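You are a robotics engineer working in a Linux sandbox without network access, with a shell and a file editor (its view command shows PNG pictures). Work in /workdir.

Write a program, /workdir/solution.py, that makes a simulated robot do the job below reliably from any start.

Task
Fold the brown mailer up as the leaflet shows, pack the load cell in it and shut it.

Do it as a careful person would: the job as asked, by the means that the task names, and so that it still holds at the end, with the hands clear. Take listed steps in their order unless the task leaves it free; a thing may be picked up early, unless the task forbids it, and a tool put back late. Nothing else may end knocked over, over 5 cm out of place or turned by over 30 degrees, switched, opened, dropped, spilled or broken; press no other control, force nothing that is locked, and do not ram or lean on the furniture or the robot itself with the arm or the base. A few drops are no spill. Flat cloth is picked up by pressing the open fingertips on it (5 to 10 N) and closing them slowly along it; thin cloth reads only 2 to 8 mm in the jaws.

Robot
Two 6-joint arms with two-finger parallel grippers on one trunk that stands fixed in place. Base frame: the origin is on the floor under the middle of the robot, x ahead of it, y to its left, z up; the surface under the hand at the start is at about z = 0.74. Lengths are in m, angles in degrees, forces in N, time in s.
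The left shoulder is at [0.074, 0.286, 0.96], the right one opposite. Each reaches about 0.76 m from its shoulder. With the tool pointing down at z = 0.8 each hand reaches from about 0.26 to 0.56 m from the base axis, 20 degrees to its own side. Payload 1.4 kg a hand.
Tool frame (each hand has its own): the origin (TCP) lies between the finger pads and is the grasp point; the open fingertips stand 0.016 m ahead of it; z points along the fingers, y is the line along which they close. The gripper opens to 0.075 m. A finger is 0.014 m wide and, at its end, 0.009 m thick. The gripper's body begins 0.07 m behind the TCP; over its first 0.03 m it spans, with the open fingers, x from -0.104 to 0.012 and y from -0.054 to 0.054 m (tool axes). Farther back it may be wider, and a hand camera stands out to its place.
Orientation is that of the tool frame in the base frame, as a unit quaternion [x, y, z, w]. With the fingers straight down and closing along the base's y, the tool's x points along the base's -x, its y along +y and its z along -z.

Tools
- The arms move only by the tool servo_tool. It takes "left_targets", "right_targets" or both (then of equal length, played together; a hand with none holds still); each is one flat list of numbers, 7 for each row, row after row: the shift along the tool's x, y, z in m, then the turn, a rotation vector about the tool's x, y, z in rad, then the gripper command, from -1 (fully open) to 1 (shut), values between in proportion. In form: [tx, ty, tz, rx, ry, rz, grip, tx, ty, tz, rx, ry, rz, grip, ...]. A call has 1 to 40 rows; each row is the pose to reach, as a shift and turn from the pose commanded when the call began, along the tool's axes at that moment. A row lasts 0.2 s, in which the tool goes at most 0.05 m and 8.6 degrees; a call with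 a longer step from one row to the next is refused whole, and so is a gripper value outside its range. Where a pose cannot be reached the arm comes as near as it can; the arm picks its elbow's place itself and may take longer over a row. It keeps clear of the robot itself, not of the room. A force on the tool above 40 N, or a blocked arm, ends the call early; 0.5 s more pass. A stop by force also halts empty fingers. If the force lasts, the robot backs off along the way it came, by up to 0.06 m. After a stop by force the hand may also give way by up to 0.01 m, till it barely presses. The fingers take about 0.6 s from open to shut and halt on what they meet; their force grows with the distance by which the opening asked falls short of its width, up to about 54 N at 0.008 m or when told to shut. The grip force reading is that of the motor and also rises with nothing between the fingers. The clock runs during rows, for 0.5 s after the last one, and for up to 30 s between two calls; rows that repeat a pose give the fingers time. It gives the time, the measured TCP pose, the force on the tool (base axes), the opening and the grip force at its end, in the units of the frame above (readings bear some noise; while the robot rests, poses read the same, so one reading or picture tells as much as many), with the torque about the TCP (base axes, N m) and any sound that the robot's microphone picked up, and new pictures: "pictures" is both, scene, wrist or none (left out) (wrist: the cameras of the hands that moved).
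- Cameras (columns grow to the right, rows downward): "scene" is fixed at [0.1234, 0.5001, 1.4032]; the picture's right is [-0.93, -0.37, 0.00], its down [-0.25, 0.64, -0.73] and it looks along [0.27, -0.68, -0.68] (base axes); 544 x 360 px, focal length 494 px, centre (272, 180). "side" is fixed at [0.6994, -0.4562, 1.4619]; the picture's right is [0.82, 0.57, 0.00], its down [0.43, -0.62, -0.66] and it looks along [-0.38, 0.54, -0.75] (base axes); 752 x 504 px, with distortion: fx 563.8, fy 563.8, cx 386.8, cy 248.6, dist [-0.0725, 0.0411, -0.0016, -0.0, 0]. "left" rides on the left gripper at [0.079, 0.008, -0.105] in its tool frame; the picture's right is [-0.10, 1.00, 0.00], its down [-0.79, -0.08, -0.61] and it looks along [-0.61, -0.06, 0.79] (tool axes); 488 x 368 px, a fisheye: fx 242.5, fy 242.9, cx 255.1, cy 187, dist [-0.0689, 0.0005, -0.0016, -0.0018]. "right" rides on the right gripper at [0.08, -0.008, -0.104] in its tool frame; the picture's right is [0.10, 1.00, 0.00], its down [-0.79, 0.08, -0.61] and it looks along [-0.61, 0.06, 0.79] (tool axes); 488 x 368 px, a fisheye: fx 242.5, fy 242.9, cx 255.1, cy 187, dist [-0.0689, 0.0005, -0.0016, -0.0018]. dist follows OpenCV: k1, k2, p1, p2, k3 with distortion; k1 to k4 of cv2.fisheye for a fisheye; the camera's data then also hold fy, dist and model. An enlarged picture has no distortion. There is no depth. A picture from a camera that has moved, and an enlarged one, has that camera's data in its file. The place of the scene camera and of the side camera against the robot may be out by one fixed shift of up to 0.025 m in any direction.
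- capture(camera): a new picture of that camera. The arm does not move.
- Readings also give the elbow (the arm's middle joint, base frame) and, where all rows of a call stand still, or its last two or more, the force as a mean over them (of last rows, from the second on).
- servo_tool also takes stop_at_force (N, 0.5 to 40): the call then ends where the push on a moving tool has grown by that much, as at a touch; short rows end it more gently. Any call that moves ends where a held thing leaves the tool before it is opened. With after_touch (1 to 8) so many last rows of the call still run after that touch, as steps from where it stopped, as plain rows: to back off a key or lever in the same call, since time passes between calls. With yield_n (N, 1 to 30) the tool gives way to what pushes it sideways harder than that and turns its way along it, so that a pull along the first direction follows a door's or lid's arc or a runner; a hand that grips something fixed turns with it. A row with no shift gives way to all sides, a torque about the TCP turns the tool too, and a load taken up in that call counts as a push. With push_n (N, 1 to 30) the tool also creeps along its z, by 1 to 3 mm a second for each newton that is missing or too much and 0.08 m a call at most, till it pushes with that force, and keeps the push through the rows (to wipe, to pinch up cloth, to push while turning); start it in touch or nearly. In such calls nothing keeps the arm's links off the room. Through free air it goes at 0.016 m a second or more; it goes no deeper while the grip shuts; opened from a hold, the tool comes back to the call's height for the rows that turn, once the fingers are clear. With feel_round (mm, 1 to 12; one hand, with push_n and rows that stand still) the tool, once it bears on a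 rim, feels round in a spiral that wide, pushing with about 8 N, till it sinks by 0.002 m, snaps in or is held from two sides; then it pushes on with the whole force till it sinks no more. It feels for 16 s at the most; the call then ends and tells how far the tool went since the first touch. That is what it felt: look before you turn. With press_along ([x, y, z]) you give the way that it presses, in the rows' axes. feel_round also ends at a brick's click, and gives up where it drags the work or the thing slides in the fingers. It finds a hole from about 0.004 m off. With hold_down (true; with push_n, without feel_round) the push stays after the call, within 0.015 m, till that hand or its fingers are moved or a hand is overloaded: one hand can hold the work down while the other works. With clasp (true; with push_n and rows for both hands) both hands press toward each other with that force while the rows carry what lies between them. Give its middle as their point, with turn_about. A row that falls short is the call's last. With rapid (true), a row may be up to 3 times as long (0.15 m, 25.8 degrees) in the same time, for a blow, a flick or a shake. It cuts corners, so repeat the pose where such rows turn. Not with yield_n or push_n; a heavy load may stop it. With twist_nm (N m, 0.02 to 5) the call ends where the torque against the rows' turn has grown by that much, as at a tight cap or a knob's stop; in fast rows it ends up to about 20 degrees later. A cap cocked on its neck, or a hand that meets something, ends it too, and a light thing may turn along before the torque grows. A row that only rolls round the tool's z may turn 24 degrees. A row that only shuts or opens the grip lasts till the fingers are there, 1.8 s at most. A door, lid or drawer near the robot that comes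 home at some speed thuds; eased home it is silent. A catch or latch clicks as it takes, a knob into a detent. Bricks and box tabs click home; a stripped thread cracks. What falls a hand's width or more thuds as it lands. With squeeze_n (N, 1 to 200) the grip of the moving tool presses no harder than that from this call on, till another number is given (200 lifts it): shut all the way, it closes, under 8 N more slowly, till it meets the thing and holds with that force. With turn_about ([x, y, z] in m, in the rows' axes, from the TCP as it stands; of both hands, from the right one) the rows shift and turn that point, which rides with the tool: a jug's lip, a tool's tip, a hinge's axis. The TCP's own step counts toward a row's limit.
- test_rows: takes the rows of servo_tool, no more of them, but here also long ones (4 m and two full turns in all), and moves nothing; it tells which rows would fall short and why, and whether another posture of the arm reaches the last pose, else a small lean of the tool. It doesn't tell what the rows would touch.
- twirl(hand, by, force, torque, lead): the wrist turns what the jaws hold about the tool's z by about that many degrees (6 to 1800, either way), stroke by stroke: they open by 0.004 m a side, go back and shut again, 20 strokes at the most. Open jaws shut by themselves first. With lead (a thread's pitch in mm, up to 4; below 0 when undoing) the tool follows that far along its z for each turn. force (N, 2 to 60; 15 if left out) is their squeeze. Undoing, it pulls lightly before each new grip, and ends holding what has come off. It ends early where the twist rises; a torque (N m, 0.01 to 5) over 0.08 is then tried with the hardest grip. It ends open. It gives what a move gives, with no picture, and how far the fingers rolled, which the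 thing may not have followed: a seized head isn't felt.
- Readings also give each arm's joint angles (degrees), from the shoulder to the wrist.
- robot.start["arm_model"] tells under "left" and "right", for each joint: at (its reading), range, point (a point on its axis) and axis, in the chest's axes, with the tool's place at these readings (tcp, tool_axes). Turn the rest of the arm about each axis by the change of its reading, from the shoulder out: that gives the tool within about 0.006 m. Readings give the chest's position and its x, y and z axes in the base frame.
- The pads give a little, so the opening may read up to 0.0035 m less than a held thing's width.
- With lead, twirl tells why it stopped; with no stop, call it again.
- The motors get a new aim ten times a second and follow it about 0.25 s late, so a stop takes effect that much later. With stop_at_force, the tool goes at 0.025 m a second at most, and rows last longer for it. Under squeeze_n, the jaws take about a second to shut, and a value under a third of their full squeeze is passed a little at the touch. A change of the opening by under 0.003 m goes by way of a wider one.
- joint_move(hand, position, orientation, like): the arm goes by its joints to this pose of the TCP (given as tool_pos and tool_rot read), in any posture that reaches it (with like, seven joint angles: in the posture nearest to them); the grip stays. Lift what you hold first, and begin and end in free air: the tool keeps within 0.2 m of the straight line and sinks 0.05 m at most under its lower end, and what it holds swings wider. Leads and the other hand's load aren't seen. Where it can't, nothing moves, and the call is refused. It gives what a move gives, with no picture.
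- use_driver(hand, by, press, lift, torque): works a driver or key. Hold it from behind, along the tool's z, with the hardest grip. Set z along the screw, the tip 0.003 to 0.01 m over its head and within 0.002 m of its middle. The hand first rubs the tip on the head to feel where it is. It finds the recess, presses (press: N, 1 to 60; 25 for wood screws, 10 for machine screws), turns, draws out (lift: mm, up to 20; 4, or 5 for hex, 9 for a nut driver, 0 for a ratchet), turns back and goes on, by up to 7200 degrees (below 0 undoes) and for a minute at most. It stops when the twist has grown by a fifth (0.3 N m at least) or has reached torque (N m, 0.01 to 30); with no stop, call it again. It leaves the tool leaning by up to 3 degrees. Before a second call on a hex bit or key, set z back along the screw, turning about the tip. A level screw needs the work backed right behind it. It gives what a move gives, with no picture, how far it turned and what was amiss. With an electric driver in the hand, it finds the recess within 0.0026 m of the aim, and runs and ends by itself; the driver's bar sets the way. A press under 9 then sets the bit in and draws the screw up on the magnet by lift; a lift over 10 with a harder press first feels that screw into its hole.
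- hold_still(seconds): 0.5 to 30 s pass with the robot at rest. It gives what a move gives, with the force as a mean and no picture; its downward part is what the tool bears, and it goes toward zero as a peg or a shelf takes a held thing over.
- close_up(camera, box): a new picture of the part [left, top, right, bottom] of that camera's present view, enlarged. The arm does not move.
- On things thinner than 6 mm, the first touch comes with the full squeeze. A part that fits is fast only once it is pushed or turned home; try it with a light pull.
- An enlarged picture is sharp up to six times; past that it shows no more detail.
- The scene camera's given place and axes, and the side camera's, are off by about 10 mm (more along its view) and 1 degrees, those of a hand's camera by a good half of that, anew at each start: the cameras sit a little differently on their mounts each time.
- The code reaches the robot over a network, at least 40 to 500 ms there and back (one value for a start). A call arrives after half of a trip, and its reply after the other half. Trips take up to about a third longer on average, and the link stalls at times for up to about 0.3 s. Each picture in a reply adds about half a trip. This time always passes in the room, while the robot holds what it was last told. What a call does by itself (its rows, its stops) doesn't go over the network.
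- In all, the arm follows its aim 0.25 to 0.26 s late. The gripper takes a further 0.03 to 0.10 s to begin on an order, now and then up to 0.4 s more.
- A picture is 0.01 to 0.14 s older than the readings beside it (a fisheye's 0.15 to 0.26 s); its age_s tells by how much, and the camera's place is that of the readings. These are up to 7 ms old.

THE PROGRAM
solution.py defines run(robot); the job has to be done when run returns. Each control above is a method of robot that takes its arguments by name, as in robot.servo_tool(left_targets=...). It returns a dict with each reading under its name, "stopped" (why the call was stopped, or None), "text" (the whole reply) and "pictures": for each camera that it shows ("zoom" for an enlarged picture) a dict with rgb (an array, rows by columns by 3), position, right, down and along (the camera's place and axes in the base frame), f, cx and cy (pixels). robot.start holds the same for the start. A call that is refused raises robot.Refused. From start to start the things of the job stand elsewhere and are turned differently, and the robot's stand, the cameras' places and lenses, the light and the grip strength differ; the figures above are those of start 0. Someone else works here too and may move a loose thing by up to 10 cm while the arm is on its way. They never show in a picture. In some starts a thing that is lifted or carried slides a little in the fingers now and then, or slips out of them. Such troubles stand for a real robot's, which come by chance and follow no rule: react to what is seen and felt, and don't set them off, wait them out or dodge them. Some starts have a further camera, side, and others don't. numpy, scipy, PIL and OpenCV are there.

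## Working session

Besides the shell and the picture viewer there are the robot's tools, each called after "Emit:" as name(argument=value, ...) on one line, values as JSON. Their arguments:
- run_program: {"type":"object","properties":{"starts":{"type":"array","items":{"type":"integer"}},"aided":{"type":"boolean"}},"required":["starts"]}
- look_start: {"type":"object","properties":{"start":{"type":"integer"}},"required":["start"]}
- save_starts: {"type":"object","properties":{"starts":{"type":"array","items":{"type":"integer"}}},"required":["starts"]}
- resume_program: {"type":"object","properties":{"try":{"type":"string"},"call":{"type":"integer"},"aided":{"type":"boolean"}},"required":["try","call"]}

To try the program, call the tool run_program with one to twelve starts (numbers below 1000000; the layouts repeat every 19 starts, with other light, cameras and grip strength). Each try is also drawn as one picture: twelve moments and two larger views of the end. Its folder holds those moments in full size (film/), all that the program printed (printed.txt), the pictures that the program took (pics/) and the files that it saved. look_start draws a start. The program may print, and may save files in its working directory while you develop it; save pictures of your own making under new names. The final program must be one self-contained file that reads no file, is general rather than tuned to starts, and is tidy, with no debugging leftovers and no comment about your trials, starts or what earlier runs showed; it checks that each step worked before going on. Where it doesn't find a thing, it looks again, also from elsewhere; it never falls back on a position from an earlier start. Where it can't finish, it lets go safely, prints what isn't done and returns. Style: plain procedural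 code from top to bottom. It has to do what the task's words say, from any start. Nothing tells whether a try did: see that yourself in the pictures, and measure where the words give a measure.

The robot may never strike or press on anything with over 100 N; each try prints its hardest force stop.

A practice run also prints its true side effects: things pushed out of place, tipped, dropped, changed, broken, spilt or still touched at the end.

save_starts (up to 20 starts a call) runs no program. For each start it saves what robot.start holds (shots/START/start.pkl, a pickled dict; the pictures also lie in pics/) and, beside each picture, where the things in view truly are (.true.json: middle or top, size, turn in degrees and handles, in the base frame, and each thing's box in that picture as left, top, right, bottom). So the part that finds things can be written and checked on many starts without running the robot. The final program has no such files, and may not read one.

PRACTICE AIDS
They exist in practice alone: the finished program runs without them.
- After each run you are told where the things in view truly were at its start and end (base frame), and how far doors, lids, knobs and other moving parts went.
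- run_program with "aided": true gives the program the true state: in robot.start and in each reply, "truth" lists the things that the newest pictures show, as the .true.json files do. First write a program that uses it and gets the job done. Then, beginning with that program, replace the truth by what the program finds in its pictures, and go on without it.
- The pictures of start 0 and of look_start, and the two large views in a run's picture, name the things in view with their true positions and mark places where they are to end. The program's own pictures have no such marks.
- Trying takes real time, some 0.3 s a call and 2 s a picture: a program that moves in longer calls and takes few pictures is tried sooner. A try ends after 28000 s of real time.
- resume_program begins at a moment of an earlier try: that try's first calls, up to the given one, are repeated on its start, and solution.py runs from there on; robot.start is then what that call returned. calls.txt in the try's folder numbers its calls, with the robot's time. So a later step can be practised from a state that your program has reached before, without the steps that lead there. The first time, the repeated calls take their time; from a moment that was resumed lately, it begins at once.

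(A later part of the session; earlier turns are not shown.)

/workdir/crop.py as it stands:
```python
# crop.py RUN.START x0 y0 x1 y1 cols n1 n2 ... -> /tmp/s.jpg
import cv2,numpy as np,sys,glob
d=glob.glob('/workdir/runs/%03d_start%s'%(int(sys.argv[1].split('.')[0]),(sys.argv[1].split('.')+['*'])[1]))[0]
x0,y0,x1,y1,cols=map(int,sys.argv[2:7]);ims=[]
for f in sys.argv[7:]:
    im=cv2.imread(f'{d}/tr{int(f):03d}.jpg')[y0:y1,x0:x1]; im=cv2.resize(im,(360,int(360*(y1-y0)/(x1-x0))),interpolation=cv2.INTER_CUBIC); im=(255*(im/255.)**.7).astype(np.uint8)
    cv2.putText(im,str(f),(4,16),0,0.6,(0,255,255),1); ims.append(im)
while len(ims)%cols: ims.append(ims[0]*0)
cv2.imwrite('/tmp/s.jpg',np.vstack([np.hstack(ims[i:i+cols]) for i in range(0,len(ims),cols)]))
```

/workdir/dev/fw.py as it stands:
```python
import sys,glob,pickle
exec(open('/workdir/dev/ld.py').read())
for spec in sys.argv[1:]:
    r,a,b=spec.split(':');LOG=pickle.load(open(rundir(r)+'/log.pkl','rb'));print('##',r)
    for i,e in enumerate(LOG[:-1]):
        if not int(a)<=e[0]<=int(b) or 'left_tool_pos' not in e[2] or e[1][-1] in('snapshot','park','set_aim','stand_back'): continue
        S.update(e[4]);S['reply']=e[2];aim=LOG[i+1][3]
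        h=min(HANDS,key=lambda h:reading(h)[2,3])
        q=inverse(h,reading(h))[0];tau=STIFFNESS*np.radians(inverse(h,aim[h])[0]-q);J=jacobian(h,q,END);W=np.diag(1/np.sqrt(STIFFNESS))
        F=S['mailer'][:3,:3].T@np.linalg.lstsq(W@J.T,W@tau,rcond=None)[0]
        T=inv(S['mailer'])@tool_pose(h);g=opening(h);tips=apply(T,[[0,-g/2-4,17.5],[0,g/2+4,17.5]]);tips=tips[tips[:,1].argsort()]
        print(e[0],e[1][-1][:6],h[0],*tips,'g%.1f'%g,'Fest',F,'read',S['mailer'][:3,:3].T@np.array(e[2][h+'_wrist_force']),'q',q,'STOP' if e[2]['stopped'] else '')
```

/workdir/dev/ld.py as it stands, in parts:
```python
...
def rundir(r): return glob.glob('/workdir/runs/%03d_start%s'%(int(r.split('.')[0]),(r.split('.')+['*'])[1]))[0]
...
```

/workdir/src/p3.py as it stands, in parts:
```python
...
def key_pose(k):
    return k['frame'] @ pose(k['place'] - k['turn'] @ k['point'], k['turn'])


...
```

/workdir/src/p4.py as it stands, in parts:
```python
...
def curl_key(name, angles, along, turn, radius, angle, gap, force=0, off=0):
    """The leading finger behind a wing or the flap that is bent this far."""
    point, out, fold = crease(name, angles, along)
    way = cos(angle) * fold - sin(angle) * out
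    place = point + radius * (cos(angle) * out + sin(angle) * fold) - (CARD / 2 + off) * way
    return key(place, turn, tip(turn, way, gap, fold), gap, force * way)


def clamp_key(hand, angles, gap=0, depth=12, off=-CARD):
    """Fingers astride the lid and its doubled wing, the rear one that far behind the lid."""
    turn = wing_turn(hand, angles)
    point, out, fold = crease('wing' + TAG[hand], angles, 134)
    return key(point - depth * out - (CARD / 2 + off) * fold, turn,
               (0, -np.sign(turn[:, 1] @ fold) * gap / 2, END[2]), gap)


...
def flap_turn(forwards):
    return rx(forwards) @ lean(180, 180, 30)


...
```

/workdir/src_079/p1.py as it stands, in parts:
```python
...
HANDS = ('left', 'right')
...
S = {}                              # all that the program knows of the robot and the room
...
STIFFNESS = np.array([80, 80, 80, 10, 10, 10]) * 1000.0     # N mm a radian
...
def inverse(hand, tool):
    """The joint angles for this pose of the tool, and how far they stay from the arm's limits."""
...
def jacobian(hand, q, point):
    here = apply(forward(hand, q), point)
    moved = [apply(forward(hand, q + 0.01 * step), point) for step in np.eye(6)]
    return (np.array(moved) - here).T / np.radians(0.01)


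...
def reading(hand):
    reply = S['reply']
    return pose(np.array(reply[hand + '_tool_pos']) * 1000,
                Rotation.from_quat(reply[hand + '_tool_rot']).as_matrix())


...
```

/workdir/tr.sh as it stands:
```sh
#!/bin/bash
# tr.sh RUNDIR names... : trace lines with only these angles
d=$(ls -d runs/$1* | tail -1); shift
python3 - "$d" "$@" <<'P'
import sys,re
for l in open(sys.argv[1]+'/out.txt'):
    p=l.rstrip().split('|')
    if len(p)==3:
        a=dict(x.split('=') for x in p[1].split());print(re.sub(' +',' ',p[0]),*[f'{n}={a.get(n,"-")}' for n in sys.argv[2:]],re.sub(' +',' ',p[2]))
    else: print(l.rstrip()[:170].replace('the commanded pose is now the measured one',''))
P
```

```bash
cd /workdir; ./tr.sh 081_start16 flap wingL wingR back lid | awk '/^== 12/{f=1} f' | grep -v "left the tool" | cut -c1-200 | head -90
```

```text
== 12 shut the lid call 501 t 1015.9
  504 look l [440 128 -89] [-2.5  1.6  0.4] front=78/79 back=88/86 q 0.90
 507 fold_right_wing:1783 l[-117 50 103] g43.9  flap=- wingL=- wingR=- back=86 lid=-  [442 126 741] -89.0 0
 509 fold_right_wing:1783 l[-46 49 85] g43.9  flap=- wingL=- wingR=- back=86 lid=-  [442 126 741] -89.0 0
 511 fold_right_wing:1783 l[-46 48 85] g2.1  flap=- wingL=- wingR=- back=86 lid=-  [442 126 741] -89.0 0
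 513 fold_right_wing:1784 l[-46 48 84] g2.1  flap=- wingL=- wingR=- back=86 lid=-  [442 126 741] -89.0 0
  515 look r [439 129 -89] [-3.4  2.7  0.2] front=78/79 back=87/86 q 0.93
 518 fold_right_wing:1788 r[123 72 102] g0.0  flap=- wingL=- wingR=- back=86 lid=-  [442 126 741] -89.0 0
 520 fold_right_wing:1788 r[46 47 87] g37.5  flap=- wingL=- wingR=131 back=86 lid=-  [440 127 741] -89.0 0
 522 fold_right_wing:1788 r[34 40 91] g19.9  flap=- wingL=- wingR=148 back=86 lid=-  [441 126 741] -89.0 0
 524 fold_right_wing:1788 r[43 44 91] g12.6  flap=- wingL=- wingR=155 back=86 lid=-  [439 126 741] -90.0 0
 526 fold_right_wing:1788 r[49 44 91] g12.6  flap=- wingL=- wingR=149 back=86 lid=-  [439 126 741] -90.0 0
 528 fold_right_wing:1788 r[49 45 91] g3.1  flap=- wingL=- wingR=172 back=86 lid=-  [437 126 741] -90.0 0
 530 fold_right_wing:1792 l[-45 46 85] g2.1  flap=- wingL=- wingR=172 back=86 lid=-  [437 126 741] -90.0 0
 532 fold_right_wing:1792 l[-45 48 85] g43.5  flap=- wingL=- wingR=172 back=86 lid=-  [437 126 741] -90.0 0
 534 fold_right_wing:1792 l[-122 49 135] g43.5  flap=- wingL=- wingR=172 back=86 lid=-  [437 126 741] -90.0 0
 536 fold_right_wing:1796 r[50 47 88] g3.3  flap=- wingL=- wingR=172 back=86 lid=-2  [438 127 742] -91.0 0
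  538 look l [437 128 -91] [-1.   1.3 -0.3] front=77/78 back=86/85 lid=-3/-2 wingR=170/172 q 0.92
 541 shut_lid:1834 l[-123 73 98] g0.0  flap=- wingL=- wingR=172 back=85 lid=-2  [439 127 741] -91.0 0
 543 shut_lid:1834 l[-49 53 89] g38.2  flap=- wingL=144 wingR=172 back=85 lid=-  [435 125 742] -91.0 0
 545 shut_lid:1834 l[-32 40 89] g16.8  flap=- wingL=154 wingR=172 back=85 lid=-  [436 125 742] -91.0 1
 547 shut_lid:1834 l[-46 41 91] g13.1  flap=- wingL=154 wingR=172 back=85 lid=-  [435 125 741] -91.0 0
 549 shut_lid:1834 l[-48 41 91] g13.1  flap=- wingL=152 wingR=172 back=85 lid=-  [435 125 741] -91.0 0
 551 shut_lid:1834 l[-48 45 91] g4.1  flap=- wingL=172 wingR=172 back=84 lid=-  [435 125 742] -91.0 0
 553 shut_lid:1834 l[-48 46 91] g4.5  flap=- wingL=172 wingR=172 back=84 lid=-  [435 125 742] -91.0 0
 555 shut_lid:1834 l[-48 30 91] g52.3  flap=- wingL=98 wingR=172 back=84 lid=-  [435 125 742] -91.0 0
 557 shut_lid:1834 l[-118 31 96] g52.3  flap=- wingL=98 wingR=172 back=84 lid=-  [435 125 741] -91.0 0
 559 shut_lid:1834 l[-148 30 140] g52.3  flap=- wingL=98 wingR=172 back=84 lid=-  [435 125 741] -91.0 0
  561 look l [433 127 -91] [-2.3  2.   0.2] front=78/78 back=84/84 wingL=96/98 q 0.95
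 564 shut_lid:1836 l[-11 87 166] g0.0  flap=- wingL=98 wingR=172 back=84 lid=-  [435 125 741] -91.0 0
 566 shut_lid:1836 l[-11 71 163] g0.0 r[47 53 88] g3.3  flap=11 wingL=98 wingR=172 back=84 lid=-  [435 125 741] -91.0 0
 568 shut_lid:1836 l[-11 66 164] g7.7 r[47 52 88] g3.3  flap=18 wingL=98 wingR=172 back=84 lid=-  [434 125 741] -90.0 0
 570 shut_lid:1836 l[-10 60 164] g19.5 r[47 51 88] g3.3  flap=26 wingL=98 wingR=172 back=84 lid=-  [433 124 741] -89.0 0
 572 shut_lid:1836 l[-10 63 164] g32.0 r[47 51 88] g3.3  flap=30 wingL=98 wingR=172 back=84 lid=-  [433 124 741] -89.0 0
 574 shut_lid:1836 l[-10 68 164] g42.5 r[47 50 88] g3.3  flap=31 wingL=98 wingR=172 back=84 lid=-  [432 124 741] -88.0 0
 576 shut_lid:1836 l[ -8 73 159] g42.5 r[47 50 88] g3.3  flap=27 wingL=98 wingR=172 back=84 lid=-  [432 124 741] -88.0 0
 578 shut_lid:1836 l[ -8 75 158] g42.6 r[46 50 88] g3.3  flap=26 wingL=98 wingR=172 back=84 lid=-  [432 124 741] -88.0 0
>> 578 Trying to shut the lid: the tuck flap did not bend.
  589 look l [433 127 -86] [-3.2  0.3  0.4] front=79/78 back=84/84 flap=32/13 wingR=90/104 q 0.85
  592 look l [433 128 -86] [-2.8  0.7  0.4] front=79/78 back=84/84 wingR=89/104 q 0.88
 595 fold_right_wing:1786 l[-53 -49 69] g30.3  flap=13 wingL=98 wingR=- back=84 lid=-  [436 127 741] -86.0 0
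 597 fold_right_wing:1786 l[-31 -49 40] g30.3  flap=- wingL=98 wingR=- back=84 lid=-  [436 127 741] -86.0 0
 599 fold_right_wing:1786 l[-32 -46 40] g2.4  flap=- wingL=97 wingR=- back=84 lid=-  [441 127 741] -86.0 0
 601 fold_right_wing:1786 l[-30 -26 38] g1.8  flap=- wingL=97 wingR=- back=84 lid=-  [455 124 741] -87.0 0
 603 fold_right_wing:1786 l[-29 -36 40] g2.2  flap=- wingL=97 wingR=- back=84 lid=-  [449 126 741] -87.0 0
  605 look r [444 128 -86] [-3.6  2.2  0.8] front=87/88 back=85/84 q 0.97
 608 fold_right_wing:1788 r[110 50 96] g43.8  flap=- wingL=97 wingR=102 back=84 lid=-  [448 126 741] -86.0 0
 610 fold_right_wing:1788 r[46 56 93] g38.4  flap=13 wingL=- wingR=135 back=- lid=-  [448 126 741] -86.0 0
 612 fold_right_wing:1788 r[33 47 95] g20.5  flap=13 wingL=- wingR=148 back=82 lid=-  [448 126 741] -86.0 0
 614 fold_right_wing:1788 r[45 47 93] g13.2  flap=13 wingL=- wingR=153 back=- lid=-  [448 125 741] -87.0 0
 616 fold_right_wing:1788 r[50 47 92] g13.2  flap=13 wingL=- wingR=147 back=- lid=-  [448 125 741] -87.0 0
 618 fold_right_wing:1788 r[49 50 92] g3.3  flap=13 wingL=- wingR=172 back=- lid=-3  [447 125 741] -87.0 0
 620 fold_right_wing:1790 l[-29 -48 40] g2.2  flap=13 wingL=- wingR=172 back=- lid=-3  [447 125 741] -87.0 0
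 622 fold_right_wing:1790 l[-30 -54 38] g22.0  flap=13 wingL=- wingR=172 back=- lid=-3  [447 125 741] -87.0 0
 624 fold_right_wing:1790 l[-83 -59 171] g22.0  flap=13 wingL=97 wingR=172 back=86 lid=-3  [447 125 741] -87.0 0
 626 fold_right_wing:1796 r[50 51 89] g3.3  flap=13 wingL=97 wingR=172 back=86 lid=-3  [447 125 741] -88.0 0
  628 look l [444 127 -88] [-2.7  1.8  0.3] front=86/86 back=85/85 lid=-3/-3 wingR=170/172 q 0.95
 631 shut_lid:1836 l[ -7 79 173] g4.1  flap=13 wingL=97 wingR=172 back=85 lid=-3  [447 125 741] -88.0 0
 633 shut_lid:1836 l[ -7 65 165] g7.6 r[48 52 89] g3.3  flap=25 wingL=97 wingR=172 back=85 lid=-3  [447 125 741] -88.0 0
 635 shut_lid:1836 l[ -7 63 168] g20.2 r[48 51 89] g3.3  flap=29 wingL=97 wingR=172 back=85 lid=-  [446 125 741] -87.0 0
 637 shut_lid:1836 l[ -7 63 166] g31.4 r[48 51 89] g3.3  flap=33 wingL=97 wingR=172 back=85 lid=-  [446 125 741] -87.0 0
 639 shut_lid:1836 l[ -7 66 165] g43.2 r[48 51 89] g3.3  flap=40 wingL=97 wingR=172 back=85 lid=-  [446 125 741] -87.0 0
 641 shut_lid:1836 l[ -5 72 159] g43.2 r[48 51 89] g3.3  flap=37 wingL=97 wingR=172 back=85 lid=-  [446 125 741] -87.0 0
 643 shut_lid:1836 l[ -4 76 155] g43.0 r[47 50 89] g3.3  flap=35 wingL=97 wingR=172 back=85 lid=-  [446 125 741] -87.0 0
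>> 643 Trying to shut the lid: the tuck flap did not bend.
  654 look l [445 126 -85] [-3.3  1.  -0. ] front=86/86 back=87/85 flap=35/18 wingR=80/104 q 0.87
  657 look l [445 126 -85] [-3.3  0.8  0. ] front=87/86 back=86/85 flap=33/18 wingR=80/104 q 0.86
 660 fold_right_wing:1786 l[-51 -45 69] g30.5  flap=18 wingL=97 wingR=104 back=85 lid=-  [448 125 741] -85.0 0
 662 fold_right_wing:1786 l[-30 -45 39] g30.5  flap=- wingL=97 wingR=- back=85 lid=-  [448 125 741] -85.0 0
 664 fold_right_wing:1786 l[-31 -46 38] g2.6  flap=- wingL=97 wingR=- back=85 lid=-  [449 125 741] -85.0 0
 666 fold_right_wing:1786 l[-31 -45 37] g2.6  flap=- wingL=97 wingR=- back=85 lid=-  [450 125 741] -86.0 0
  668 look r [445 128 -85] [-4.9  2.5  0.7] front=88/89 back=86/85 wingR=87/104 q 0.91
 671 fold_right_wing:1788 r[111 49 96] g44.1  flap=- wingL=97 wingR=104 back=85 lid=-  [450 125 741] -86.0 0
 673 fold_right_wing:1788 r[44 54 94] g38.0  flap=18 wingL=- wingR=137 back=- lid=-2  [450 125 741] -86.0 0
 675 fold_right_wing:1788 r[31 45 96] g19.4  flap=18 wingL=- wingR=152 back=84 lid=-  [450 125 741] -86.0 0
 677 fold_right_wing:1788 r[43 46 95] g12.2  flap=18 wingL=- wingR=158 back=- lid=-  [449 124 741] -86.0 0
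 679 fold_right_wing:1788 r[48 46 94] g12.2  flap=18 wingL=- wingR=153 back=- lid=-  [449 124 741] -86.0 0
 681 fold_right_wing:1788 r[51 45 94] g12.2  flap=18 wingL=- wingR=150 back=- lid=-  [449 123 741] -86.0 0
 683 fold_right_wing:1788 r[50 50 94] g3.6  flap=18 wingL=- wingR=172 back=- lid=-3  [449 123 741] -86.0 0
 685 fold_right_wing:1790 l[-28 -46 38] g2.6  flap=18 wingL=- wingR=172 back=- lid=-3  [449 123 741] -86.0 0
 687 fold_right_wing:1790 l[-27 -45 38] g22.0  flap=18 wingL=- wingR=172 back=- lid=-3  [449 124 741] -86.0 0
 689 fold_right_wing:1790 l[-81 -47 169] g22.0  flap=18 wingL=96 wingR=172 back=87 lid=-3  [449 124 741] -86.0 0
 691 fold_right_wing:1796 r[51 51 91] g3.6  flap=18 wingL=96 wingR=172 back=86 lid=-3  [449 124 741] -87.0 0
  693 look l [447 125 -87] [-2.4  1.4  0.2] front=87/89 back=86/86 lid=-4/-3 wingR=170/172 q 0.94
 696 shut_lid:1836 l[ -6 76 175] g7.6  flap=18 wingL=96 wingR=172 back=86 lid=-3  [449 124 741] -87.0 0
 698 shut_lid:1836 l[ -7 63 165] g7.5 r[47 51 91] g3.6  flap=26 wingL=96 wingR=172 back=86 lid=-3  [449 124 741] -87.0 0
 700 shut_lid:1836 l[ -6 61 167] g20.0 r[47 50 91] g3.6  flap=31 wingL=96 wingR=172 back=86 lid=-2  [449 124 741] -87.0 0
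 702 shut_lid:1836 l[ -6 62 166] g31.6 r[47 50 91] g3.6  flap=36 wingL=96 wingR=172 back=86 lid=-  [448 123 741] -86.0 0
 704 shut_lid:1836 l[ -7 64 164] g42.7 r[47 50 91] g3.6  flap=43 wingL=96 wingR=172 back=86 lid=-  [448 123 741] -86.0 0
 706 shut_lid:1836 l[ -5 67 159] g42.8 r[47 49 91] g3.6  flap=46 wingL=96 wingR=172 back=86 lid=-  [448 123 741] -86.0 0
```

```bash
cd /workdir; python3 - <<'E'
import cv2
im=cv2.imread('runs/081_start16/tr572.jpg');print(im.shape)
cv2.imwrite('/tmp/a.jpg',cv2.resize(im,None,fx=1.5,fy=1.5))
E
ls runs/081_start16/pics | tail -5
```

```text
(360, 544, 3)
806_scene.png
808_left.json
808_left.png
811_scene.json
811_scene.png
```

View /tmp/a.jpg

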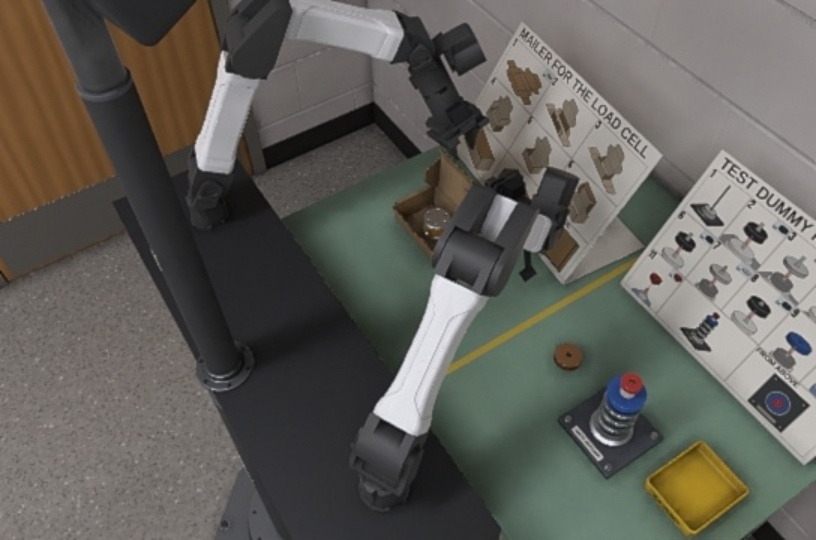

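```bash
cd /workdir; python3 crop.py 81.16 250 50 390 190 4 561 564 566 568 570 572 574 576 578 2>/dev/null || python3 crop.py 81.16 250 50 390 190 4 564 566 568 570 572 574 576 578; python3 dev/fw.py 81.16:563:579
```

```text
## 81.16
563 fold_f r [48. 47. 88.] [47. 58. 87.] g3.3 Fest [-0.  2. -7.] read [ 1. -0.  7.] q [ 26.  52.  88. -16.  27. -31.] 
565 fold_f r [48. 47. 88.] [47. 58. 87.] g3.3 Fest [-0.  2. -7.] read [ 2. -4.  8.] q [ 26.  53.  88. -16.  27. -31.] 
567 fold_f r [48. 46. 88.] [47. 57. 87.] g3.3 Fest [-1.  3. -7.] read [ 2. -3.  7.] q [ 26.  52.  89. -16.  27. -31.] 
569 fold_f r [48. 45. 88.] [47. 57. 87.] g3.3 Fest [-1.  3. -7.] read [ 2. -4.  7.] q [ 26.  52.  89. -16.  27. -32.] 
571 fold_f r [48. 45. 88.] [47. 56. 87.] g3.3 Fest [-1.  3. -7.] read [ 1. -1.  6.] q [ 26.  52.  89. -16.  27. -32.] 
573 fold_f r [47. 45. 88.] [47. 56. 87.] g3.3 Fest [-0.  2. -7.] read [-0. -3.  7.] q [ 26.  53.  88. -16.  27. -32.] 
575 fold_f r [47. 45. 88.] [47. 56. 87.] g3.3 Fest [-0.  1. -7.] read [ 1. -0.  7.] q [ 26.  52.  89. -16.  27. -32.] 
577 fold_f r [46. 44. 88.] [46. 56. 87.] g3.3 Fest [ 0.  0. -7.] read [-0. -0.  6.] q [ 26.  53.  89. -16.  27. -32.] 
```

View /tmp/s.jpg

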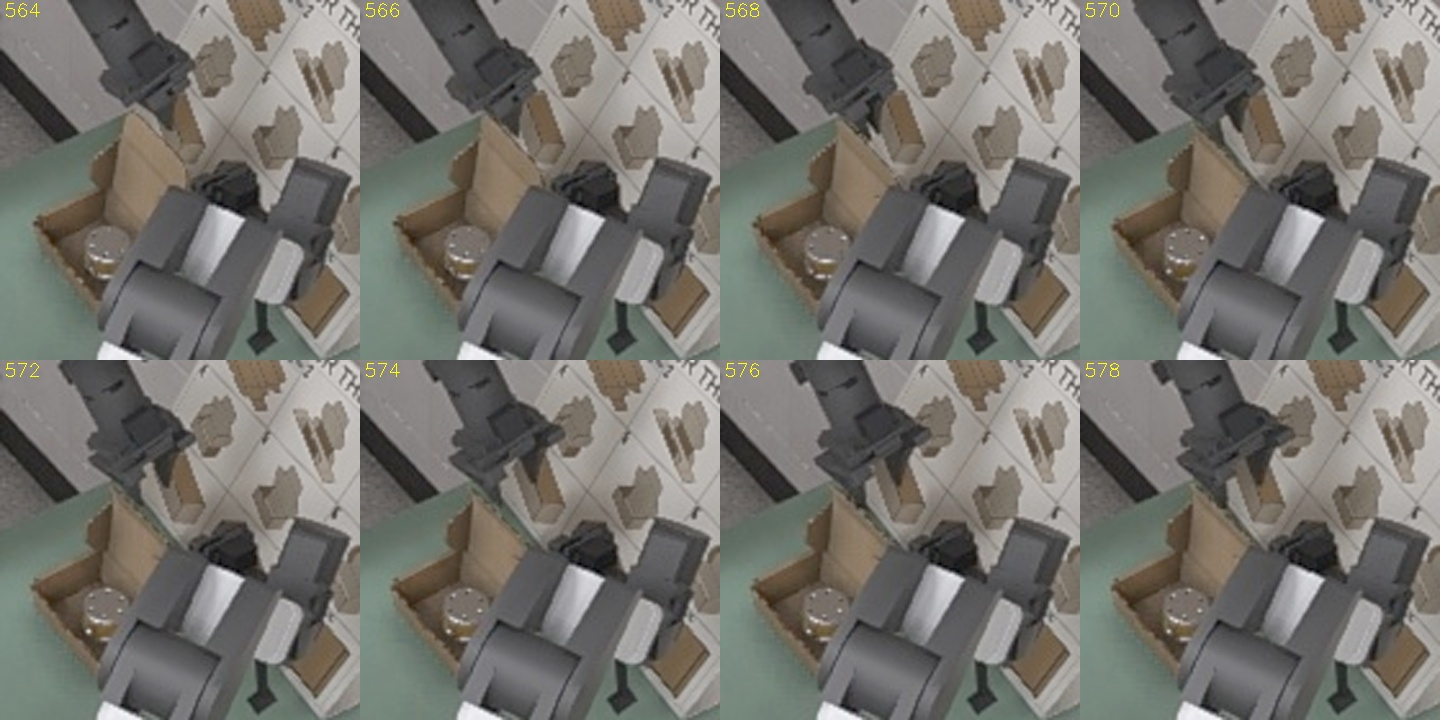

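```bash
cd /workdir; cat dev/fw.py; ls dev; ls runs | tr '\n' ' '
```

```text
import sys,glob,pickle
exec(open('/workdir/dev/ld.py').read())
for spec in sys.argv[1:]:
    r,a,b=spec.split(':');LOG=pickle.load(open(rundir(r)+'/log.pkl','rb'));print('##',r)
    for i,e in enumerate(LOG[:-1]):
        if not int(a)<=e[0]<=int(b) or 'left_tool_pos' not in e[2] or e[1][-1] in('snapshot','park','set_aim','stand_back'): continue
        S.update(e[4]);S['reply']=e[2];aim=LOG[i+1][3]
        h=min(HANDS,key=lambda h:reading(h)[2,3])
        q=inverse(h,reading(h))[0];tau=STIFFNESS*np.radians(inverse(h,aim[h])[0]-q);J=jacobian(h,q,END);W=np.diag(1/np.sqrt(STIFFNESS))
        F=S['mailer'][:3,:3].T@np.linalg.lstsq(W@J.T,W@tau,rcond=None)[0]
        T=inv(S['mailer'])@tool_pose(h);g=opening(h);tips=apply(T,[[0,-g/2-4,17.5],[0,g/2+4,17.5]]);tips=tips[tips[:,1].argsort()]
        print(e[0],e[1][-1][:6],h[0],*tips,'g%.1f'%g,'Fest',F,'read',S['mailer'][:3,:3].T@np.array(e[2][h+'_wrist_force']),'q',q,'STOP' if e[2]['stopped'] else '')
a1.py
a10.py
a11.py
a12.py
a13.py
a14.py
a15.py
a16.py
a17.py
a18.py
a2.py
a3.py
a4.py
a5.py
a6.py
a7.py
a8.py
a9.py
base.py
cal.py
cal10.pkl
cells.py
dry.py
dry2.py
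dry3.py
e1.py
e10.py
e11.py
e12.py
e13.py
e14.py
e15.py
e16.py
e17.py
e18.py
e19.py
e2.py
e20.py
e3.py
e4.py
e5.py
e6.py
e7.py
e8.py
e9.py
errs.py
fit.py
forces.py
fw.py
geo.py
key.py
kin.py
kin0.py
ld.py
lib.py
mk.py
mov.py
over.py
ring.py
s1.py
s2.py
s3.py
s4.py
s5.py
s6.py
s7.py
sub.py
t1.py
t10.py
t2.py
t3.py
t4.py
t5.py
t6.py
t7.py
t8.py
t9.py
tr.py
vis.py
x_lever.py
002_start10 003_start17 004_start9 005_start9 006_start10 007_start9 008_start10 009_start10 010_start10 011_start10 012_start10 013_start10 014_start10 015_start10 016_start10 017_start10 018_start10 019_start10 020_start10 021_start10 022_start10 023_start10 024_start10 025_start10 026_start10 027_start10 028_start10 029_start10 030_start10 031_start10 032_start10 033_start10 034_start10 035_start10 036_start10 037_start10 038_start10 039_start10 040_start10 041_start10 042_start10 043_start10 044_start10 045_start10 046_start10 047_start10 048_start10 049_start10 050_start10 051_start10 052_start10 053_start10 054_start10 055_start10 056_start10 057_start10 058_start10 059_start10 060_start10 061_start10 062_start10 063_start10 064_start10 065_start10 066_start10 067_start10 067_start12 067_start7 068_start10 069_start10 070_start10 071_start10 072_start10 073_start0 073_start10 073_start12 073_start3 073_start5 073_start7 074_start10 075_start0 075_start10 075_start12 075_start3 075_start5 075_start7 076_start0 076_start10 076_start12 076_start5 076_start7 077_start5 078_start0 078_start10 078_start12 078_start5 079_start0 079_start1 079_start10 079_start12 079_start14 079_start3 079_start5 079_start7 080_start14 081_start11 081_start13 081_start14 081_start15 081_start16 081_start17 081_start18 081_start2 081_start4 081_start6 081_start8 081_start9 082_start18 083_start18 
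```

```bash
cd /workdir; grep -l "flap=1[01][0-9]" runs/*/out.txt | tr '\n' ' '; echo; sed -n '/^def fold_flap/,/^def shut_lid/p' src_079/p4.py
```

```text
runs/061_start10/out.txt runs/079_start3/out.txt 
def fold_flap(angles):
    """Curl the flap over while the right hand holds the lid, and keep it so between the left hand's fingers."""
    clamp = clamp_key('right', angles)
    start, *keys = (curl_key('flap', angles, -5, flap_turn(forwards), 34, *stage) for forwards, *stage in (
        (20, 0, 0, 0, 14), (20, 8, 0, 3), (20, 22, 10, 4.5), (18, 38, 20, 5), (15, 55, 30, 5.5), (10, 70, 44, 5.5),
        (8, 90, 44, 5.5), (5, 108, 42, 5.5)))
    travel('left', vary(start, 45 * Z))
    move('left', start, step=15, hold=1)
    expect(30, flap=55)
    for k in keys:
        move_both({'left': k, 'right': vary(clamp, push=np.array([0, -0.6 * k['push'][1], -7]))}, step=10, hold=1)
    if norm(fingertips('left', k['point']) - k['place']) > 13:
        raise Trouble('the tuck flap did not bend')
    move_both({'left': vee_key({**angles, 'flap': 110}, 0, 26, 0), 'right': vary(clamp, push=-7 * Z)},
              step=8, turn=4, hold=2, squeeze_n=30)


def shut_lid():
```

```bash
cd /workdir; ./tr.sh 079_start3 flap wingL wingR back lid front | awk '/^== 12/{f=1} f' | grep -v "left the tool" | cut -c1-170 | sed -n '22,62p'; ./tr.sh 061_start10 flap wingL wingR back lid front | cut -c1-170 | tail -32
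```

```text
 386 shut_lid:1770 l[-45 31 92] g52.2  flap=- wingL=96 wingR=172 back=84 lid=- front=-  [421 108 741] -87.0 0
 388 shut_lid:1770 l[-117 31 95] g52.2  flap=- wingL=96 wingR=172 back=84 lid=- front=-  [421 108 741] -87.0 0
 390 shut_lid:1770 l[-148 31 137] g52.2  flap=- wingL=96 wingR=172 back=84 lid=- front=88  [421 108 741] -87.0 0
  392 look l [431  89 -89] [ 10.1 -18.6  -2. ] front=86/88 back=85/84 wingL=96/96 q 0.93
 395 shut_lid:1772 l[-11 84 170] g0.0  flap=- wingL=96 wingR=172 back=84 lid=- front=88  [421 108 741] -87.0 0
 397 shut_lid:1772 l[ -9 61 164] g0.0 r[41 52 86] g6.4  flap=9 wingL=96 wingR=172 back=84 lid=3 front=88  [420 104 741] -86.0 0
 399 shut_lid:1772 l[ -9 59 166] g9.4 r[42 50 85] g6.5  flap=12 wingL=96 wingR=172 back=84 lid=4 front=88  [418 102 741] -85.0 0
 401 shut_lid:1772 l[ -9 58 167] g19.4 r[42 49 85] g6.8  flap=15 wingL=96 wingR=172 back=84 lid=4 front=88  [416 101 741] -83.0 0
 403 shut_lid:1772 l[ -9 57 167] g30.0 r[42 48 85] g7.1  flap=17 wingL=96 wingR=172 back=84 lid=5 front=88  [414 99 741] -82.0 0
 405 shut_lid:1772 l[ -8 64 162] g43.2 r[42 47 85] g7.1  flap=17 wingL=96 wingR=172 back=84 lid=4 front=88  [414 99 741] -81.0 0
 407 shut_lid:1772 l[ -7 68 162] g43.4 r[43 47 85] g7.0  flap=16 wingL=96 wingR=172 back=84 lid=3 front=88  [413 99 741] -82.0 0
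 409 shut_lid:1772 l[ -6 72 162] g41.9 r[43 46 85] g6.5  flap=14 wingL=96 wingR=172 back=84 lid=- front=88  [413 99 741] -83.0 0
>> 409 Trying to shut the lid: the tuck flap did not bend.
  420 look l [425  84 -86] [ 10.3 -19.4  -1.6] front=86/88 back=85/84 flap=18/5 wingR=103/104 q 0.90
  423 look r [425  88 -86] [ 10.  -14.8  -1.7] front=87/88 back=85/84 q 0.92
 426 shut_lid:1770 r[109 52 96] g44.0  flap=5 wingL=96 wingR=104 back=84 lid=- front=88  [415 103 741] -84.0 0
 428 shut_lid:1770 r[45 56 94] g38.3  flap=5 wingL=96 wingR=130 back=84 lid=- front=88  [418 104 741] -81.0 0
 430 shut_lid:1770 r[30 47 94] g19.6  flap=5 wingL=96 wingR=134 back=84 lid=- front=88  [414 120 741] -84.0 0
 432 shut_lid:1770 r[45 50 92] g3.2  flap=5 wingL=96 wingR=172 back=84 lid=- front=88  [411 112 741] -87.0 0
 434 shut_lid:1770 r[47 52 89] g3.2  flap=5 wingL=96 wingR=172 back=83 lid=- front=88  [411 112 741] -87.0 0
  436 look l [421  93 -89] [ 10.  -18.9  -2. ] front=87/-99 back=83/83 lid=-4/-2 wingR=169/172 q 0.95
 439 shut_lid:1772 l[-13 97 167] g0.1  flap=5 wingL=96 wingR=172 back=82 lid=- front=88  [411 112 741] -87.0 0
 441 shut_lid:1772 l[-12 74 163] g0.1 r[48 61 89] g2.8  flap=19 wingL=96 wingR=172 back=81 lid=- front=88  [413 113 741] -88.0 0
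 443 shut_lid:1772 l[-12 70 164] g9.8 r[48 61 89] g2.8  flap=29 wingL=96 wingR=172 back=81 lid=- front=88  [412 113 741] -87.0 0
 445 shut_lid:1772 l[-13 68 164] g19.7 r[48 60 89] g2.8  flap=34 wingL=96 wingR=172 back=81 lid=- front=88  [411 112 741] -87.0 0
 447 shut_lid:1772 l[-13 68 163] g29.3 r[48 60 89] g2.8  flap=38 wingL=96 wingR=172 back=81 lid=- front=88  [410 112 741] -86.0 0
 449 shut_lid:1772 l[-13 73 162] g43.2 r[47 59 89] g3.4  flap=45 wingL=96 wingR=172 back=81 lid=- front=88  [410 112 741] -86.0 0
 451 shut_lid:1772 l[-12 71 156] g43.3 r[47 58 89] g3.4  flap=60 wingL=96 wingR=172 back=81 lid=- front=88  [410 112 741] -86.0 0
 453 shut_lid:1772 l[-12 67 138] g41.9 r[46 57 89] g3.1  flap=106 wingL=96 wingR=172 back=81 lid=- front=88  [409 112 741] -87.0 0
>> 453 Trying to shut the lid: the tuck flap did not bend.
  464 look l [420  94 -86] [  9.3 -18.6  -2.4] front=87/88 back=80/80 flap=56/55 wingR=103/104 q 0.94
  467 look r [421  99 -87] [ 10.1 -14.   -2.9] front=86/88 back=81/80 q 0.96
 470 shut_lid:1770 r[110 54 94] g43.8  flap=55 wingL=96 wingR=104 back=80 lid=- front=88  [411 113 741] -84.0 0
 472 shut_lid:1770 r[43 61 92] g37.8  flap=55 wingL=96 wingR=138 back=80 lid=- front=88  [411 113 741] -84.0 0
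 474 shut_lid:1770 r[29 50 93] g20.0  flap=55 wingL=96 wingR=139 back=79 lid=- front=88  [408 128 741] -84.0 0
 476 shut_lid:1770 r[46 54 91] g4.4  flap=55 wingL=96 wingR=172 back=80 lid=- front=88  [406 119 741] -89.0 0
 478 shut_lid:1770 r[47 56 88] g4.4  flap=55 wingL=96 wingR=172 back=79 lid=- front=88  [406 119 742] -89.0 1
  480 look l [416 101 -91] [  9.7 -18.4  -2. ] front=86/-99 back=79/79 lid=-2/-1 wingR=170/172 q 0.93
 483 shut_lid:1772 l[-10 103 164] g0.0  flap=55 wingL=96 wingR=172 back=79 lid=- front=88  [406 119 742] -89.0 1
 485 shut_lid:1772 l[-11 67 156] g0.0 r[47 67 88] g4.4  flap=56 wingL=96 wingR=172 back=79 lid=- front=87  [410 120 742] -92.0 1
 487 shut_lid:1772 l[-10 61 156] g9.7 r[47 67 88] g4.4  flap=70 wingL=96 wingR=172 back=79 lid=- front=87  [408 119 742] -90.0 1
45 1.9 t 463.5 l [ -7. 54.4 140.9] F [ 0.5 1.2 -0.6]  flap=44.2 wingL=91.4 wingR=172.0 back=79.6 lid=4.7 front=85.7  [0.466, 0.095, 0.741] -85.0 0
    [ 0.7 -7.6 -2.1] [193.4 -37.1  97.8]
60 2.2 t 465.3 l [ -9.1 53.3 140.8] F [ 1.7 3. -1.9]  flap=59.6 wingL=91.4 wingR=172.0 back=79.3 lid=4.4 front=85.7  [0.466, 0.091, 0.744] -85.0 2
    [ 3.6 -0.8 -3. ] [84.6 21.5 61.9]
75 1.8 t 467.1 l [ -8.2 51.6 139. ] F [ 1.3 2.6 -1.1]  flap=73.9 wingL=91.4 wingR=172.0 back=79.2 lid=5.6 front=85.7  [0.467, 0.09, 0.744] -85.0 2
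    [ 3.4  1.4 -3.9] [86.5  5.3 46.7]
== mark bent call 297 t 467.1
40 t 469.9 l [ -4.4 53.5 141.5] F [-0.4 -0.2 0.1]  flap=41.6 wingL=91.4 wingR=172.0 back=79.2 lid=5.3 front=85.6  [0.464, 0.091, 0.742] -88.0 0
    [2.6 4.8 1.7] [-129.8   76.7   -3.4]
rest t 472.5 l [-34.6 33.7 173.7] F [-0.7 -1.4 1.2]  flap=43.7 wingL=91.4 wingR=172.0 back=79.1 lid=4.7 front=85.5  [0.463, 0.092, 0.743] -88.0 1
51 t 476.4 l [ -7.4 37.3 159.7] F [ 0.6 -1.9 -2.9]  flap=45.4 wingL=91.4 wingR=172.0 back=79.1 lid=5.2 front=85.4  [0.463, 0.093, 0.742] -89.0 1
    [ -5.   36.6 158.2] [ 0.9 -2.  -2.8] [2.2 7.6 2.7]
55 t 477.8 l [ -8.5 29.9 154.3] F [ 0.7 -3.3 -4.3]  flap=56.1 wingL=91.4 wingR=172.0 back=79.1 lid=6.0 front=85.3  [0.464, 0.093, 0.742] -88.0 1
    [ -5.   35.3 156.8] [ 2.2  3.8 -2.1] [-190.1   62.   -49. ]
70 t 479.2 l [ -9. 22.8 141.4] F [ 0.2 -2.7 -3.6]  flap=81.7 wingL=91.4 wingR=172.0 back=79.1 lid=6.5 front=85.3  [0.464, 0.093, 0.742] -88.0 1
    [ -5.   30.2 149.5] [ 4.5 14.4  1.6] [-447.7  166.7 -137.3]
90 t 480.6 l [ -9.9 24.4 132.6] F [ 0.4 -1.1 -4.7]  flap=96.4 wingL=91.4 wingR=172.0 back=79.1 lid=5.9 front=85.3  [0.464, 0.093, 0.742] -88.0 0
    [ -5.   26.6 138.3] [ 2.6  8.7 -2. ] [-252.5   85.2  -80. ]
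105 t 482.3 l [ -9.2 31.6 127.4] F [ 0.5 -0.2 -5.2]  flap=108.2 wingL=91.4 wingR=172.0 back=79.1 lid=5.4 front=85.2  [0.464, 0.093, 0.741] -88.0 0
    [ -5.   26.6 129.4] [ 3.1 11.6 -2.1] [-306.   101.2  -95.8]
vee 27.1 t 484.1 l [ -0.6 48.9 134.1] F [ 0.4 -0.3 -0.3]  flap=105.8 wingL=91.4 wingR=172.0 back=79.1 lid=4.7 front=85.2  [0.464, 0.093, 0.741] -88.0 0
== mark vee call 315 t 484.1
off t 488.4 r [103.7 34.2 87.3] F [0.1 0.4 0.9]  flap=104.2 wingL=91.4 wingR=103.5 back=79.1 lid=5.2 front=85.1  [0.464, 0.095, 0.741] -88.0 0
wing t 489.6 l [ -1. 48.9 134.5] F [ 0.4 -0.2 -0.4]  flap=104.0 wingL=91.4 wingR=103.5 back=79.1 lid=5.2 front=85.1  [0.464, 0.095, 0.741] -88.0 0
== mark offR call 321 t 489.6
20 27.0 t 491.6 l [ -0.1 28.7 131.5] F [ 0.9 -0.9 -2.8]  flap=98.5 wingL=91.4 wingR=103.5 back=81.3 lid=14.6 front=85.0  [0.464, 0.095, 0.741] -88.0 0
35 27.9 t 493.7 l [ 0.4 7.5 116.6] F [ 0.7 -0.2 -3.2]  flap=109.0 wingL=91.4 wingR=103.4 back=88.0 lid=22.1 front=82.7  [0.464, 0.095, 0.741] -88.0 0
50 30.0 t 495.8 l [ 1.6 -1.5 103.9] F [ 0.8 -0.1 -4.1]  flap=116.8 wingL=91.4 wingR=103.3 back=88.8 lid=30.6 front=82.5  [0.464, 0.095, 0.741] -88.0 0
65 34.8 t 497.9 l [ 1.4 -9.5 89.3] F [ 1.1 1. -5.5]  flap=118.3 wingL=91.4 wingR=103.2 back=89.9 lid=40.8 front=82.4  [0.464, 0.095, 0.741] -88.0 0
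75 34.8 t 499.3 l [ 3. -12.8 77.1] F [ 0.7 1.1 -4.7]  flap=114.9 wingL=91.4 wingR=103.1 back=90.0 lid=54.1 front=82.3  [0.467, 0.094, 0.741] -87.0 0
== mark in call 331 t 499.3
== mark end call 333 t 499.3
```

```bash
cd /workdir; python3 - <<'E'
s=open('dev/fw.py').read()
s=s.replace("r,a,b=spec.split(':')","r,a,b,*H=spec.split(':')").replace("h=min(HANDS,key=lambda h:reading(h)[2,3])","h={'l':'left','r':'right'}[H[0]] if H else min(HANDS,key=lambda h:reading(h)[2,3])")
s=s.replace(",'q',q,",",*(['q',q] if len(H)>1 else []),")
open('dev/fw.py','w').write(s)
E
python3 dev/fw.py 81.16:563:579:l 79.3:438:453:l; python3 - <<'E'
exec(open('/workdir/dev/ld.py').read())
import pickle
st=pickle.load(open(rundir('81.16')+'/marks.pkl','rb'))[12][0]; S.update(st)
for a in (30,70,108):
    k=curl_key('flap',S['angles'],-5,flap_turn(np.interp(a,[25,108],[20,5])),32,a,40)
    q=inverse('left',key_pose(k))[0]; J=S['mailer'][:3,:3].T@jacobian('left',q,k['point']); C=J@np.diag(1/STIFFNESS)@J.T
    print(a,q,k['place']);print(np.round(C,2))
k=clamp_key('right',S['angles']);q=inverse('right',key_pose(k))[0]; J=S['mailer'][:3,:3].T@jacobian('right',q,k['point']); print(np.round(J@np.diag(1/STIFFNESS)@J.T,2))
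E
```

```text
## 81.16
563 fold_f l [-11.  84. 165.] [-11.  91. 168.] g0.0 Fest [ 0.  0. -1.] read [1. 0. 1.] 
565 fold_f l [-11.  67. 162.] [-11.  74. 164.] g0.0 Fest [-0. -3.  1.] read [0. 5. 1.] 
567 fold_f l [-11.  58. 162.] [-11.  73. 167.] g7.7 Fest [ 0. -4.  1.] read [-1.  2.  1.] 
569 fold_f l [-10.  47. 160.] [-10.  73. 168.] g19.5 Fest [ 1. -4. -1.] read [-3.  2. -1.] 
571 fold_f l [-10.  44. 158.] [-10.  82. 169.] g32.0 Fest [ 2. -4. -3.] read [-3.  0.  2.] 
573 fold_f l [-10.  43. 158.] [-10.  92. 170.] g42.5 Fest [ 2. -2. -6.] read [-2.  0.  5.] 
575 fold_f l [ -8.  48. 154.] [ -9.  98. 165.] g42.5 Fest [ 2. -1. -8.] read [-2. -1.  6.] 
577 fold_f l [ -8.  51. 153.] [ -9. 100. 163.] g42.6 Fest [  3.   1. -10.] read [-2. -2. 10.] 
## 79.3
438 fold_f l [-13.  93. 166.] [-13. 101. 169.] g0.1 Fest [ 1.  1. -1.] read [1. 0. 1.] 
440 fold_f l [-12.  70. 162.] [-12.  78. 164.] g0.1 Fest [ 0. -3.  1.] read [-0.  6.  0.] 
442 fold_f l [-12.  62. 161.] [-12.  78. 166.] g9.8 Fest [ 1. -4.  0.] read [ 0. 10.  1.] 
444 fold_f l [-13.  55. 160.] [-13.  81. 168.] g19.7 Fest [ 2. -5. -1.] read [-2.  6.  0.] 
446 fold_f l [-13.  50. 158.] [-13.  86. 168.] g29.3 Fest [ 2. -5. -3.] read [-3.  3.  0.] 
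448 fold_f l [-13.  48. 157.] [-13.  98. 167.] g43.2 Fest [ 3. -3. -6.] read [-2.  2.  4.] 
450 fold_f l [-12.  45. 152.] [-13.  96. 161.] g43.3 Fest [ 3. -1. -8.] read [-3.  1.  6.] 
452 fold_f l [-11.  42. 135.] [-12.  91. 141.] g41.9 Fest [ 2. -0. -6.] read [-2.  1.  6.] 
30 [ 17.  23.  93.  37.  67. -72.] [ -5.  40. 164.]
[[ 6. -0.  2.]
 [-0.  8.  3.]
 [ 2.  3.  4.]]
70 [ 17.  26.  89.  44.  65. -71.] [ -5.  24. 149.]
[[6. 0. 2.]
 [0. 8. 2.]
 [2. 2. 4.]]
108 [ 16.  32.  85.  49.  63. -71.] [ -5.  21. 129.]
[[6. 0. 1.]
 [0. 8. 2.]
 [1. 2. 3.]]
[[ 3.  2. -2.]
 [ 2.  7.  2.]
 [-2.  2.  7.]]
```

```bash
cd /workdir; sed -n '/^def heel_key/,/^# ------.*holding/p' src_079/p4.py; cat dev/x_lever.py; ./tr.sh 083_start18 front | cut -c1-150 | head -40
```

```text
def heel_key(x, y, camera, by, gap, push, span=None):
    """The rear finger on the card at (x, y), and the hand rolled back about it."""
    turn = lean(camera, 90, by)
    point = (0, np.sign(turn[1, 1]) * ((span or gap) / 2 + 7.5), END[2])
    return key((x, y, CARD), turn, point, gap, push)


def lever_plan(frame):
    """The hand, its place along the front wall and its camera's side with most room to lever the wall up."""
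    def room(hand, x, camera):
        keys = [heel_key(x, y, camera, by, 62, -20 * Z) for y, by in ((-30, -3), (-44, 30), (-12, 26))]
        return room_for(hand, [vary(k, frame=frame) for k in keys + [eased(keys[0], 70 * Z)]])

    return max((min(room(*plan), 30), plan) for plan in product(HANDS, (22, -22), (0, 180)))


def slide_within_reach():
    """Drag the flat blank with the closed fingertips towards a place where its front wall can be worked."""
    frames = [kept_clear(pose([x, y, 0]) @ S['mailer']) for x in range(-140, 141, 20) for y in range(-120, 121, 40)]
    goal = max(frames, key=lambda frame: lever_plan(frame)[0] - norm(frame[:3, 3] - S['mailer'][:3, 3]) / 25)
    way = S['mailer'][:3, :3].T @ (goal[:3, 3] - S['mailer'][:3, 3])
    way *= min(1.4, 130 / max(norm(way), 1))

    def stroke(hand, camera, by):
        home = towards_shoulder(hand, S['mailer'][:3, 3]) - planar(S['mailer'])[2]
        turn = lean(home + camera, home, by)
        k = key((0, 35, CARD), turn, tip(turn, -Z))
        return [vary(k, 70 * Z), k, vary(k, way)]

    hand, camera, by = max(product(HANDS, (0, 60, -60, 100, -100), (10, -10, 25)),
                           key=lambda plan: min(room_for(plan[0], stroke(*plan)), 25))
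    above, start, end = stroke(hand, camera, by)
    park(OTHER[hand])
    travel(hand, above)
    move(hand, vary(start, 8 * Z))
    move(hand, start, vary(start, push=-5 * Z), step=8, hold=1)
    push = 2 * unit(way) - 5 * Z
    move(hand, vary(start, push=push), vary(end, push=push), step=15, hold=1)
    here = vary(end, place=fingertips(hand, end['point']) * [1, 1, 0] + CARD * Z)
    move(hand, here, vary(here, 70 * Z), step=20)
    S['mailer'] = S['mailer'] @ pose(0.7 * way)
    look(hand, 25)


def wedge_edge(hand, x, camera, gaps):
    """Squeeze the flat front wall's edge against a finger on its crease, and roll back to lift it."""
    turn = lean(camera, 90, -3.2)
    inwards = np.sign(turn[1, 1])
    k = key((x, -48, 1.9), turn, (0, 19 * inwards, END[2]), 62)
    travel(hand, vary(k, 60 * Z))
    move(hand, vary(k, 8 * Z), hold=1)
    move(hand, k, vary(k, push=-22 * Z), step=8, hold=1)
    move(hand, vary(k, push=-22 * Z, gap=gaps[0]), hold=1, squeeze_n=20)
    edge = fingertips(hand, (0, -inwards * opening(hand) / 2, END[2]))[1]
    keys = [heel_key(x, edge + max(gap, 42) + 7.5, camera, by, gap, (0, 1, by / 9 - 22), max(gap, 42))
            for by, gap in zip((0, 4, 9, 15, 22, 28, 34, 40), gaps[1:] + gaps[-1:] * 4)]
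    keys = keys[:5] + [k for k in keys[5:] if leeway(hand, k) > 3]
    move(hand, *keys, hold=1)
    k = vary(keys[-1], push=-4 * Z, gap=opening(hand) + 12)
    move(hand, k, eased(k, (0, -4, 10)), squeeze_n=200)
    move(hand, eased(k, (0, -4, 40), turn=lean(camera, 90, 20)), eased(k, (0, 10, 70), turn=lean(camera, 90, 8)))
    expect(12, front=15)


def lever_wall(hand, x, camera):
    """With one finger on the base and the other behind the raised edge, roll back and close."""
    def edge(angle):
        return on_panel('front', 0, -92.4, {'front': angle})[0]

    now = S['angles']['front']
    heel, height = edge(now)[1] + 75.5, edge(now)[2] - CARD
    keys = [heel_key(x, heel, camera, 0, 74, -16 * Z)]
    for angle in np.arange(now, 113, 6):
        _, y, z = edge(angle) - [0, heel, CARD]
        by = azimuth([-y, z]) - np.degrees(np.arcsin(height / np.hypot(y, z)))
        k = heel_key(x, heel, camera, by, np.sqrt(y * y + z * z - height ** 2) - 9.5, -16 * Z)
        if by > 42 or by > 15 and leeway(hand, k) < 3:
            break
        keys.append(k)
        bent, rolled = angle, by
    travel(hand, eased(keys[0], 75 * Z))
    move(hand, eased(keys[0], 45 * Z), hold=1)
    move(hand, eased(keys[0], 7 * Z), step=12)
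    move(hand, eased(keys[0]), keys[0], step=8)
    move(hand, *keys[1:], hold=2, squeeze_n=20)
    k = heel_key(x, heel, camera, rolled, 74, -4 * Z)
    move(hand, vary(keys[-1], push=-6 * Z), k, eased(k, 4 * Z), squeeze_n=200)
    move(hand, eased(k, (0, -4, 35), turn=lean(camera, 90, rolled / 2)), eased(k, 80 * Z, turn=lean(camera, 90, 0)))
    expect(14, front=0.5 * bent)


def raise_front_wall():
    """Lever the front wall up until it stays steep enough to be pinched from above."""
    wedges = [(50, 47, 44, 41, 39), (46, 46, 42, 39, 39), (44, 44, 44, 40, 40)]
    looker, wanted = None, 8
    for _ in range(18):
        if looker and S['angles']['front'] > 42:
            return
        room, (hand, x, camera) = lever_plan(S['mailer'])
        if room < wanted and looker:
            slide_within_reach()
            looker, wanted = 'either', max(wanted - 2, 0)
        elif looker != hand:
            park(OTHER[hand])
            look(hand)
            looker = hand
        elif S['angles']['front'] < 8:
            wedge_edge(hand, x, camera, wedges[0])
            wedges.append(wedges.pop(0))
            look(hand)
        else:
            lever_wall(hand, x, camera)
            look(hand)
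    raise Trouble('the front wall does not come up')


# ---------------------------------------------------------------- holding the mailer by its front wall

def xstep():
    S['reply'] = S['robot'].start
    for h in HANDS: S['gap'][h] = opening(h); set_aim(h, reading(h))
    expect(12, front=15); look('left')
    _, (hand, x, camera) = lever_plan(S['mailer'])
    lever_wall(hand, x, camera); look(hand)
STEPS = STEPS[:3] + (('x', xstep),)
== 3 x call 55 t 120.5
  59 look l [ 417  118 -122] [ 0.6 -9.6 -1.2] front=15/16 q 1.00
 62 lever_wall:1213 l[ 22 -61 50] g75.1  front=16  [416 128 742] -121.0 0
 64 lever_wall:1214 l[ 23 -61 11] g75.1  front=16  [416 128 742] -121.0 0
 66 lever_wall:1215 l[ 21 -69 0] g75.1  front=16  [415 128 741] -121.0 0
 68 lever_wall:1217 l[ 22 -63 0] g64.1  front=17  [415 129 741] -121.0 0
 70 lever_wall:1218 l[ 22 -56 17] g55.3  front=56  [415 129 741] -121.0 0
 72 lever_wall:1219 l[ 22 -54 18] g49.7  front=54  [419 127 741] -120.0 0
 74 lever_wall:1221 l[ 20 -56 23] g71.9  front=23  [444 113 742] -120.0 0
 76 lever_wall:1222 l[ 23 -59 81] g71.9  front=23  [444 113 742] -120.0 0
  78 look l [ 445  102 -122] [  0.9 -11.2  -2.1] front=21/23 q 1.00
DONE t 211.8
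```

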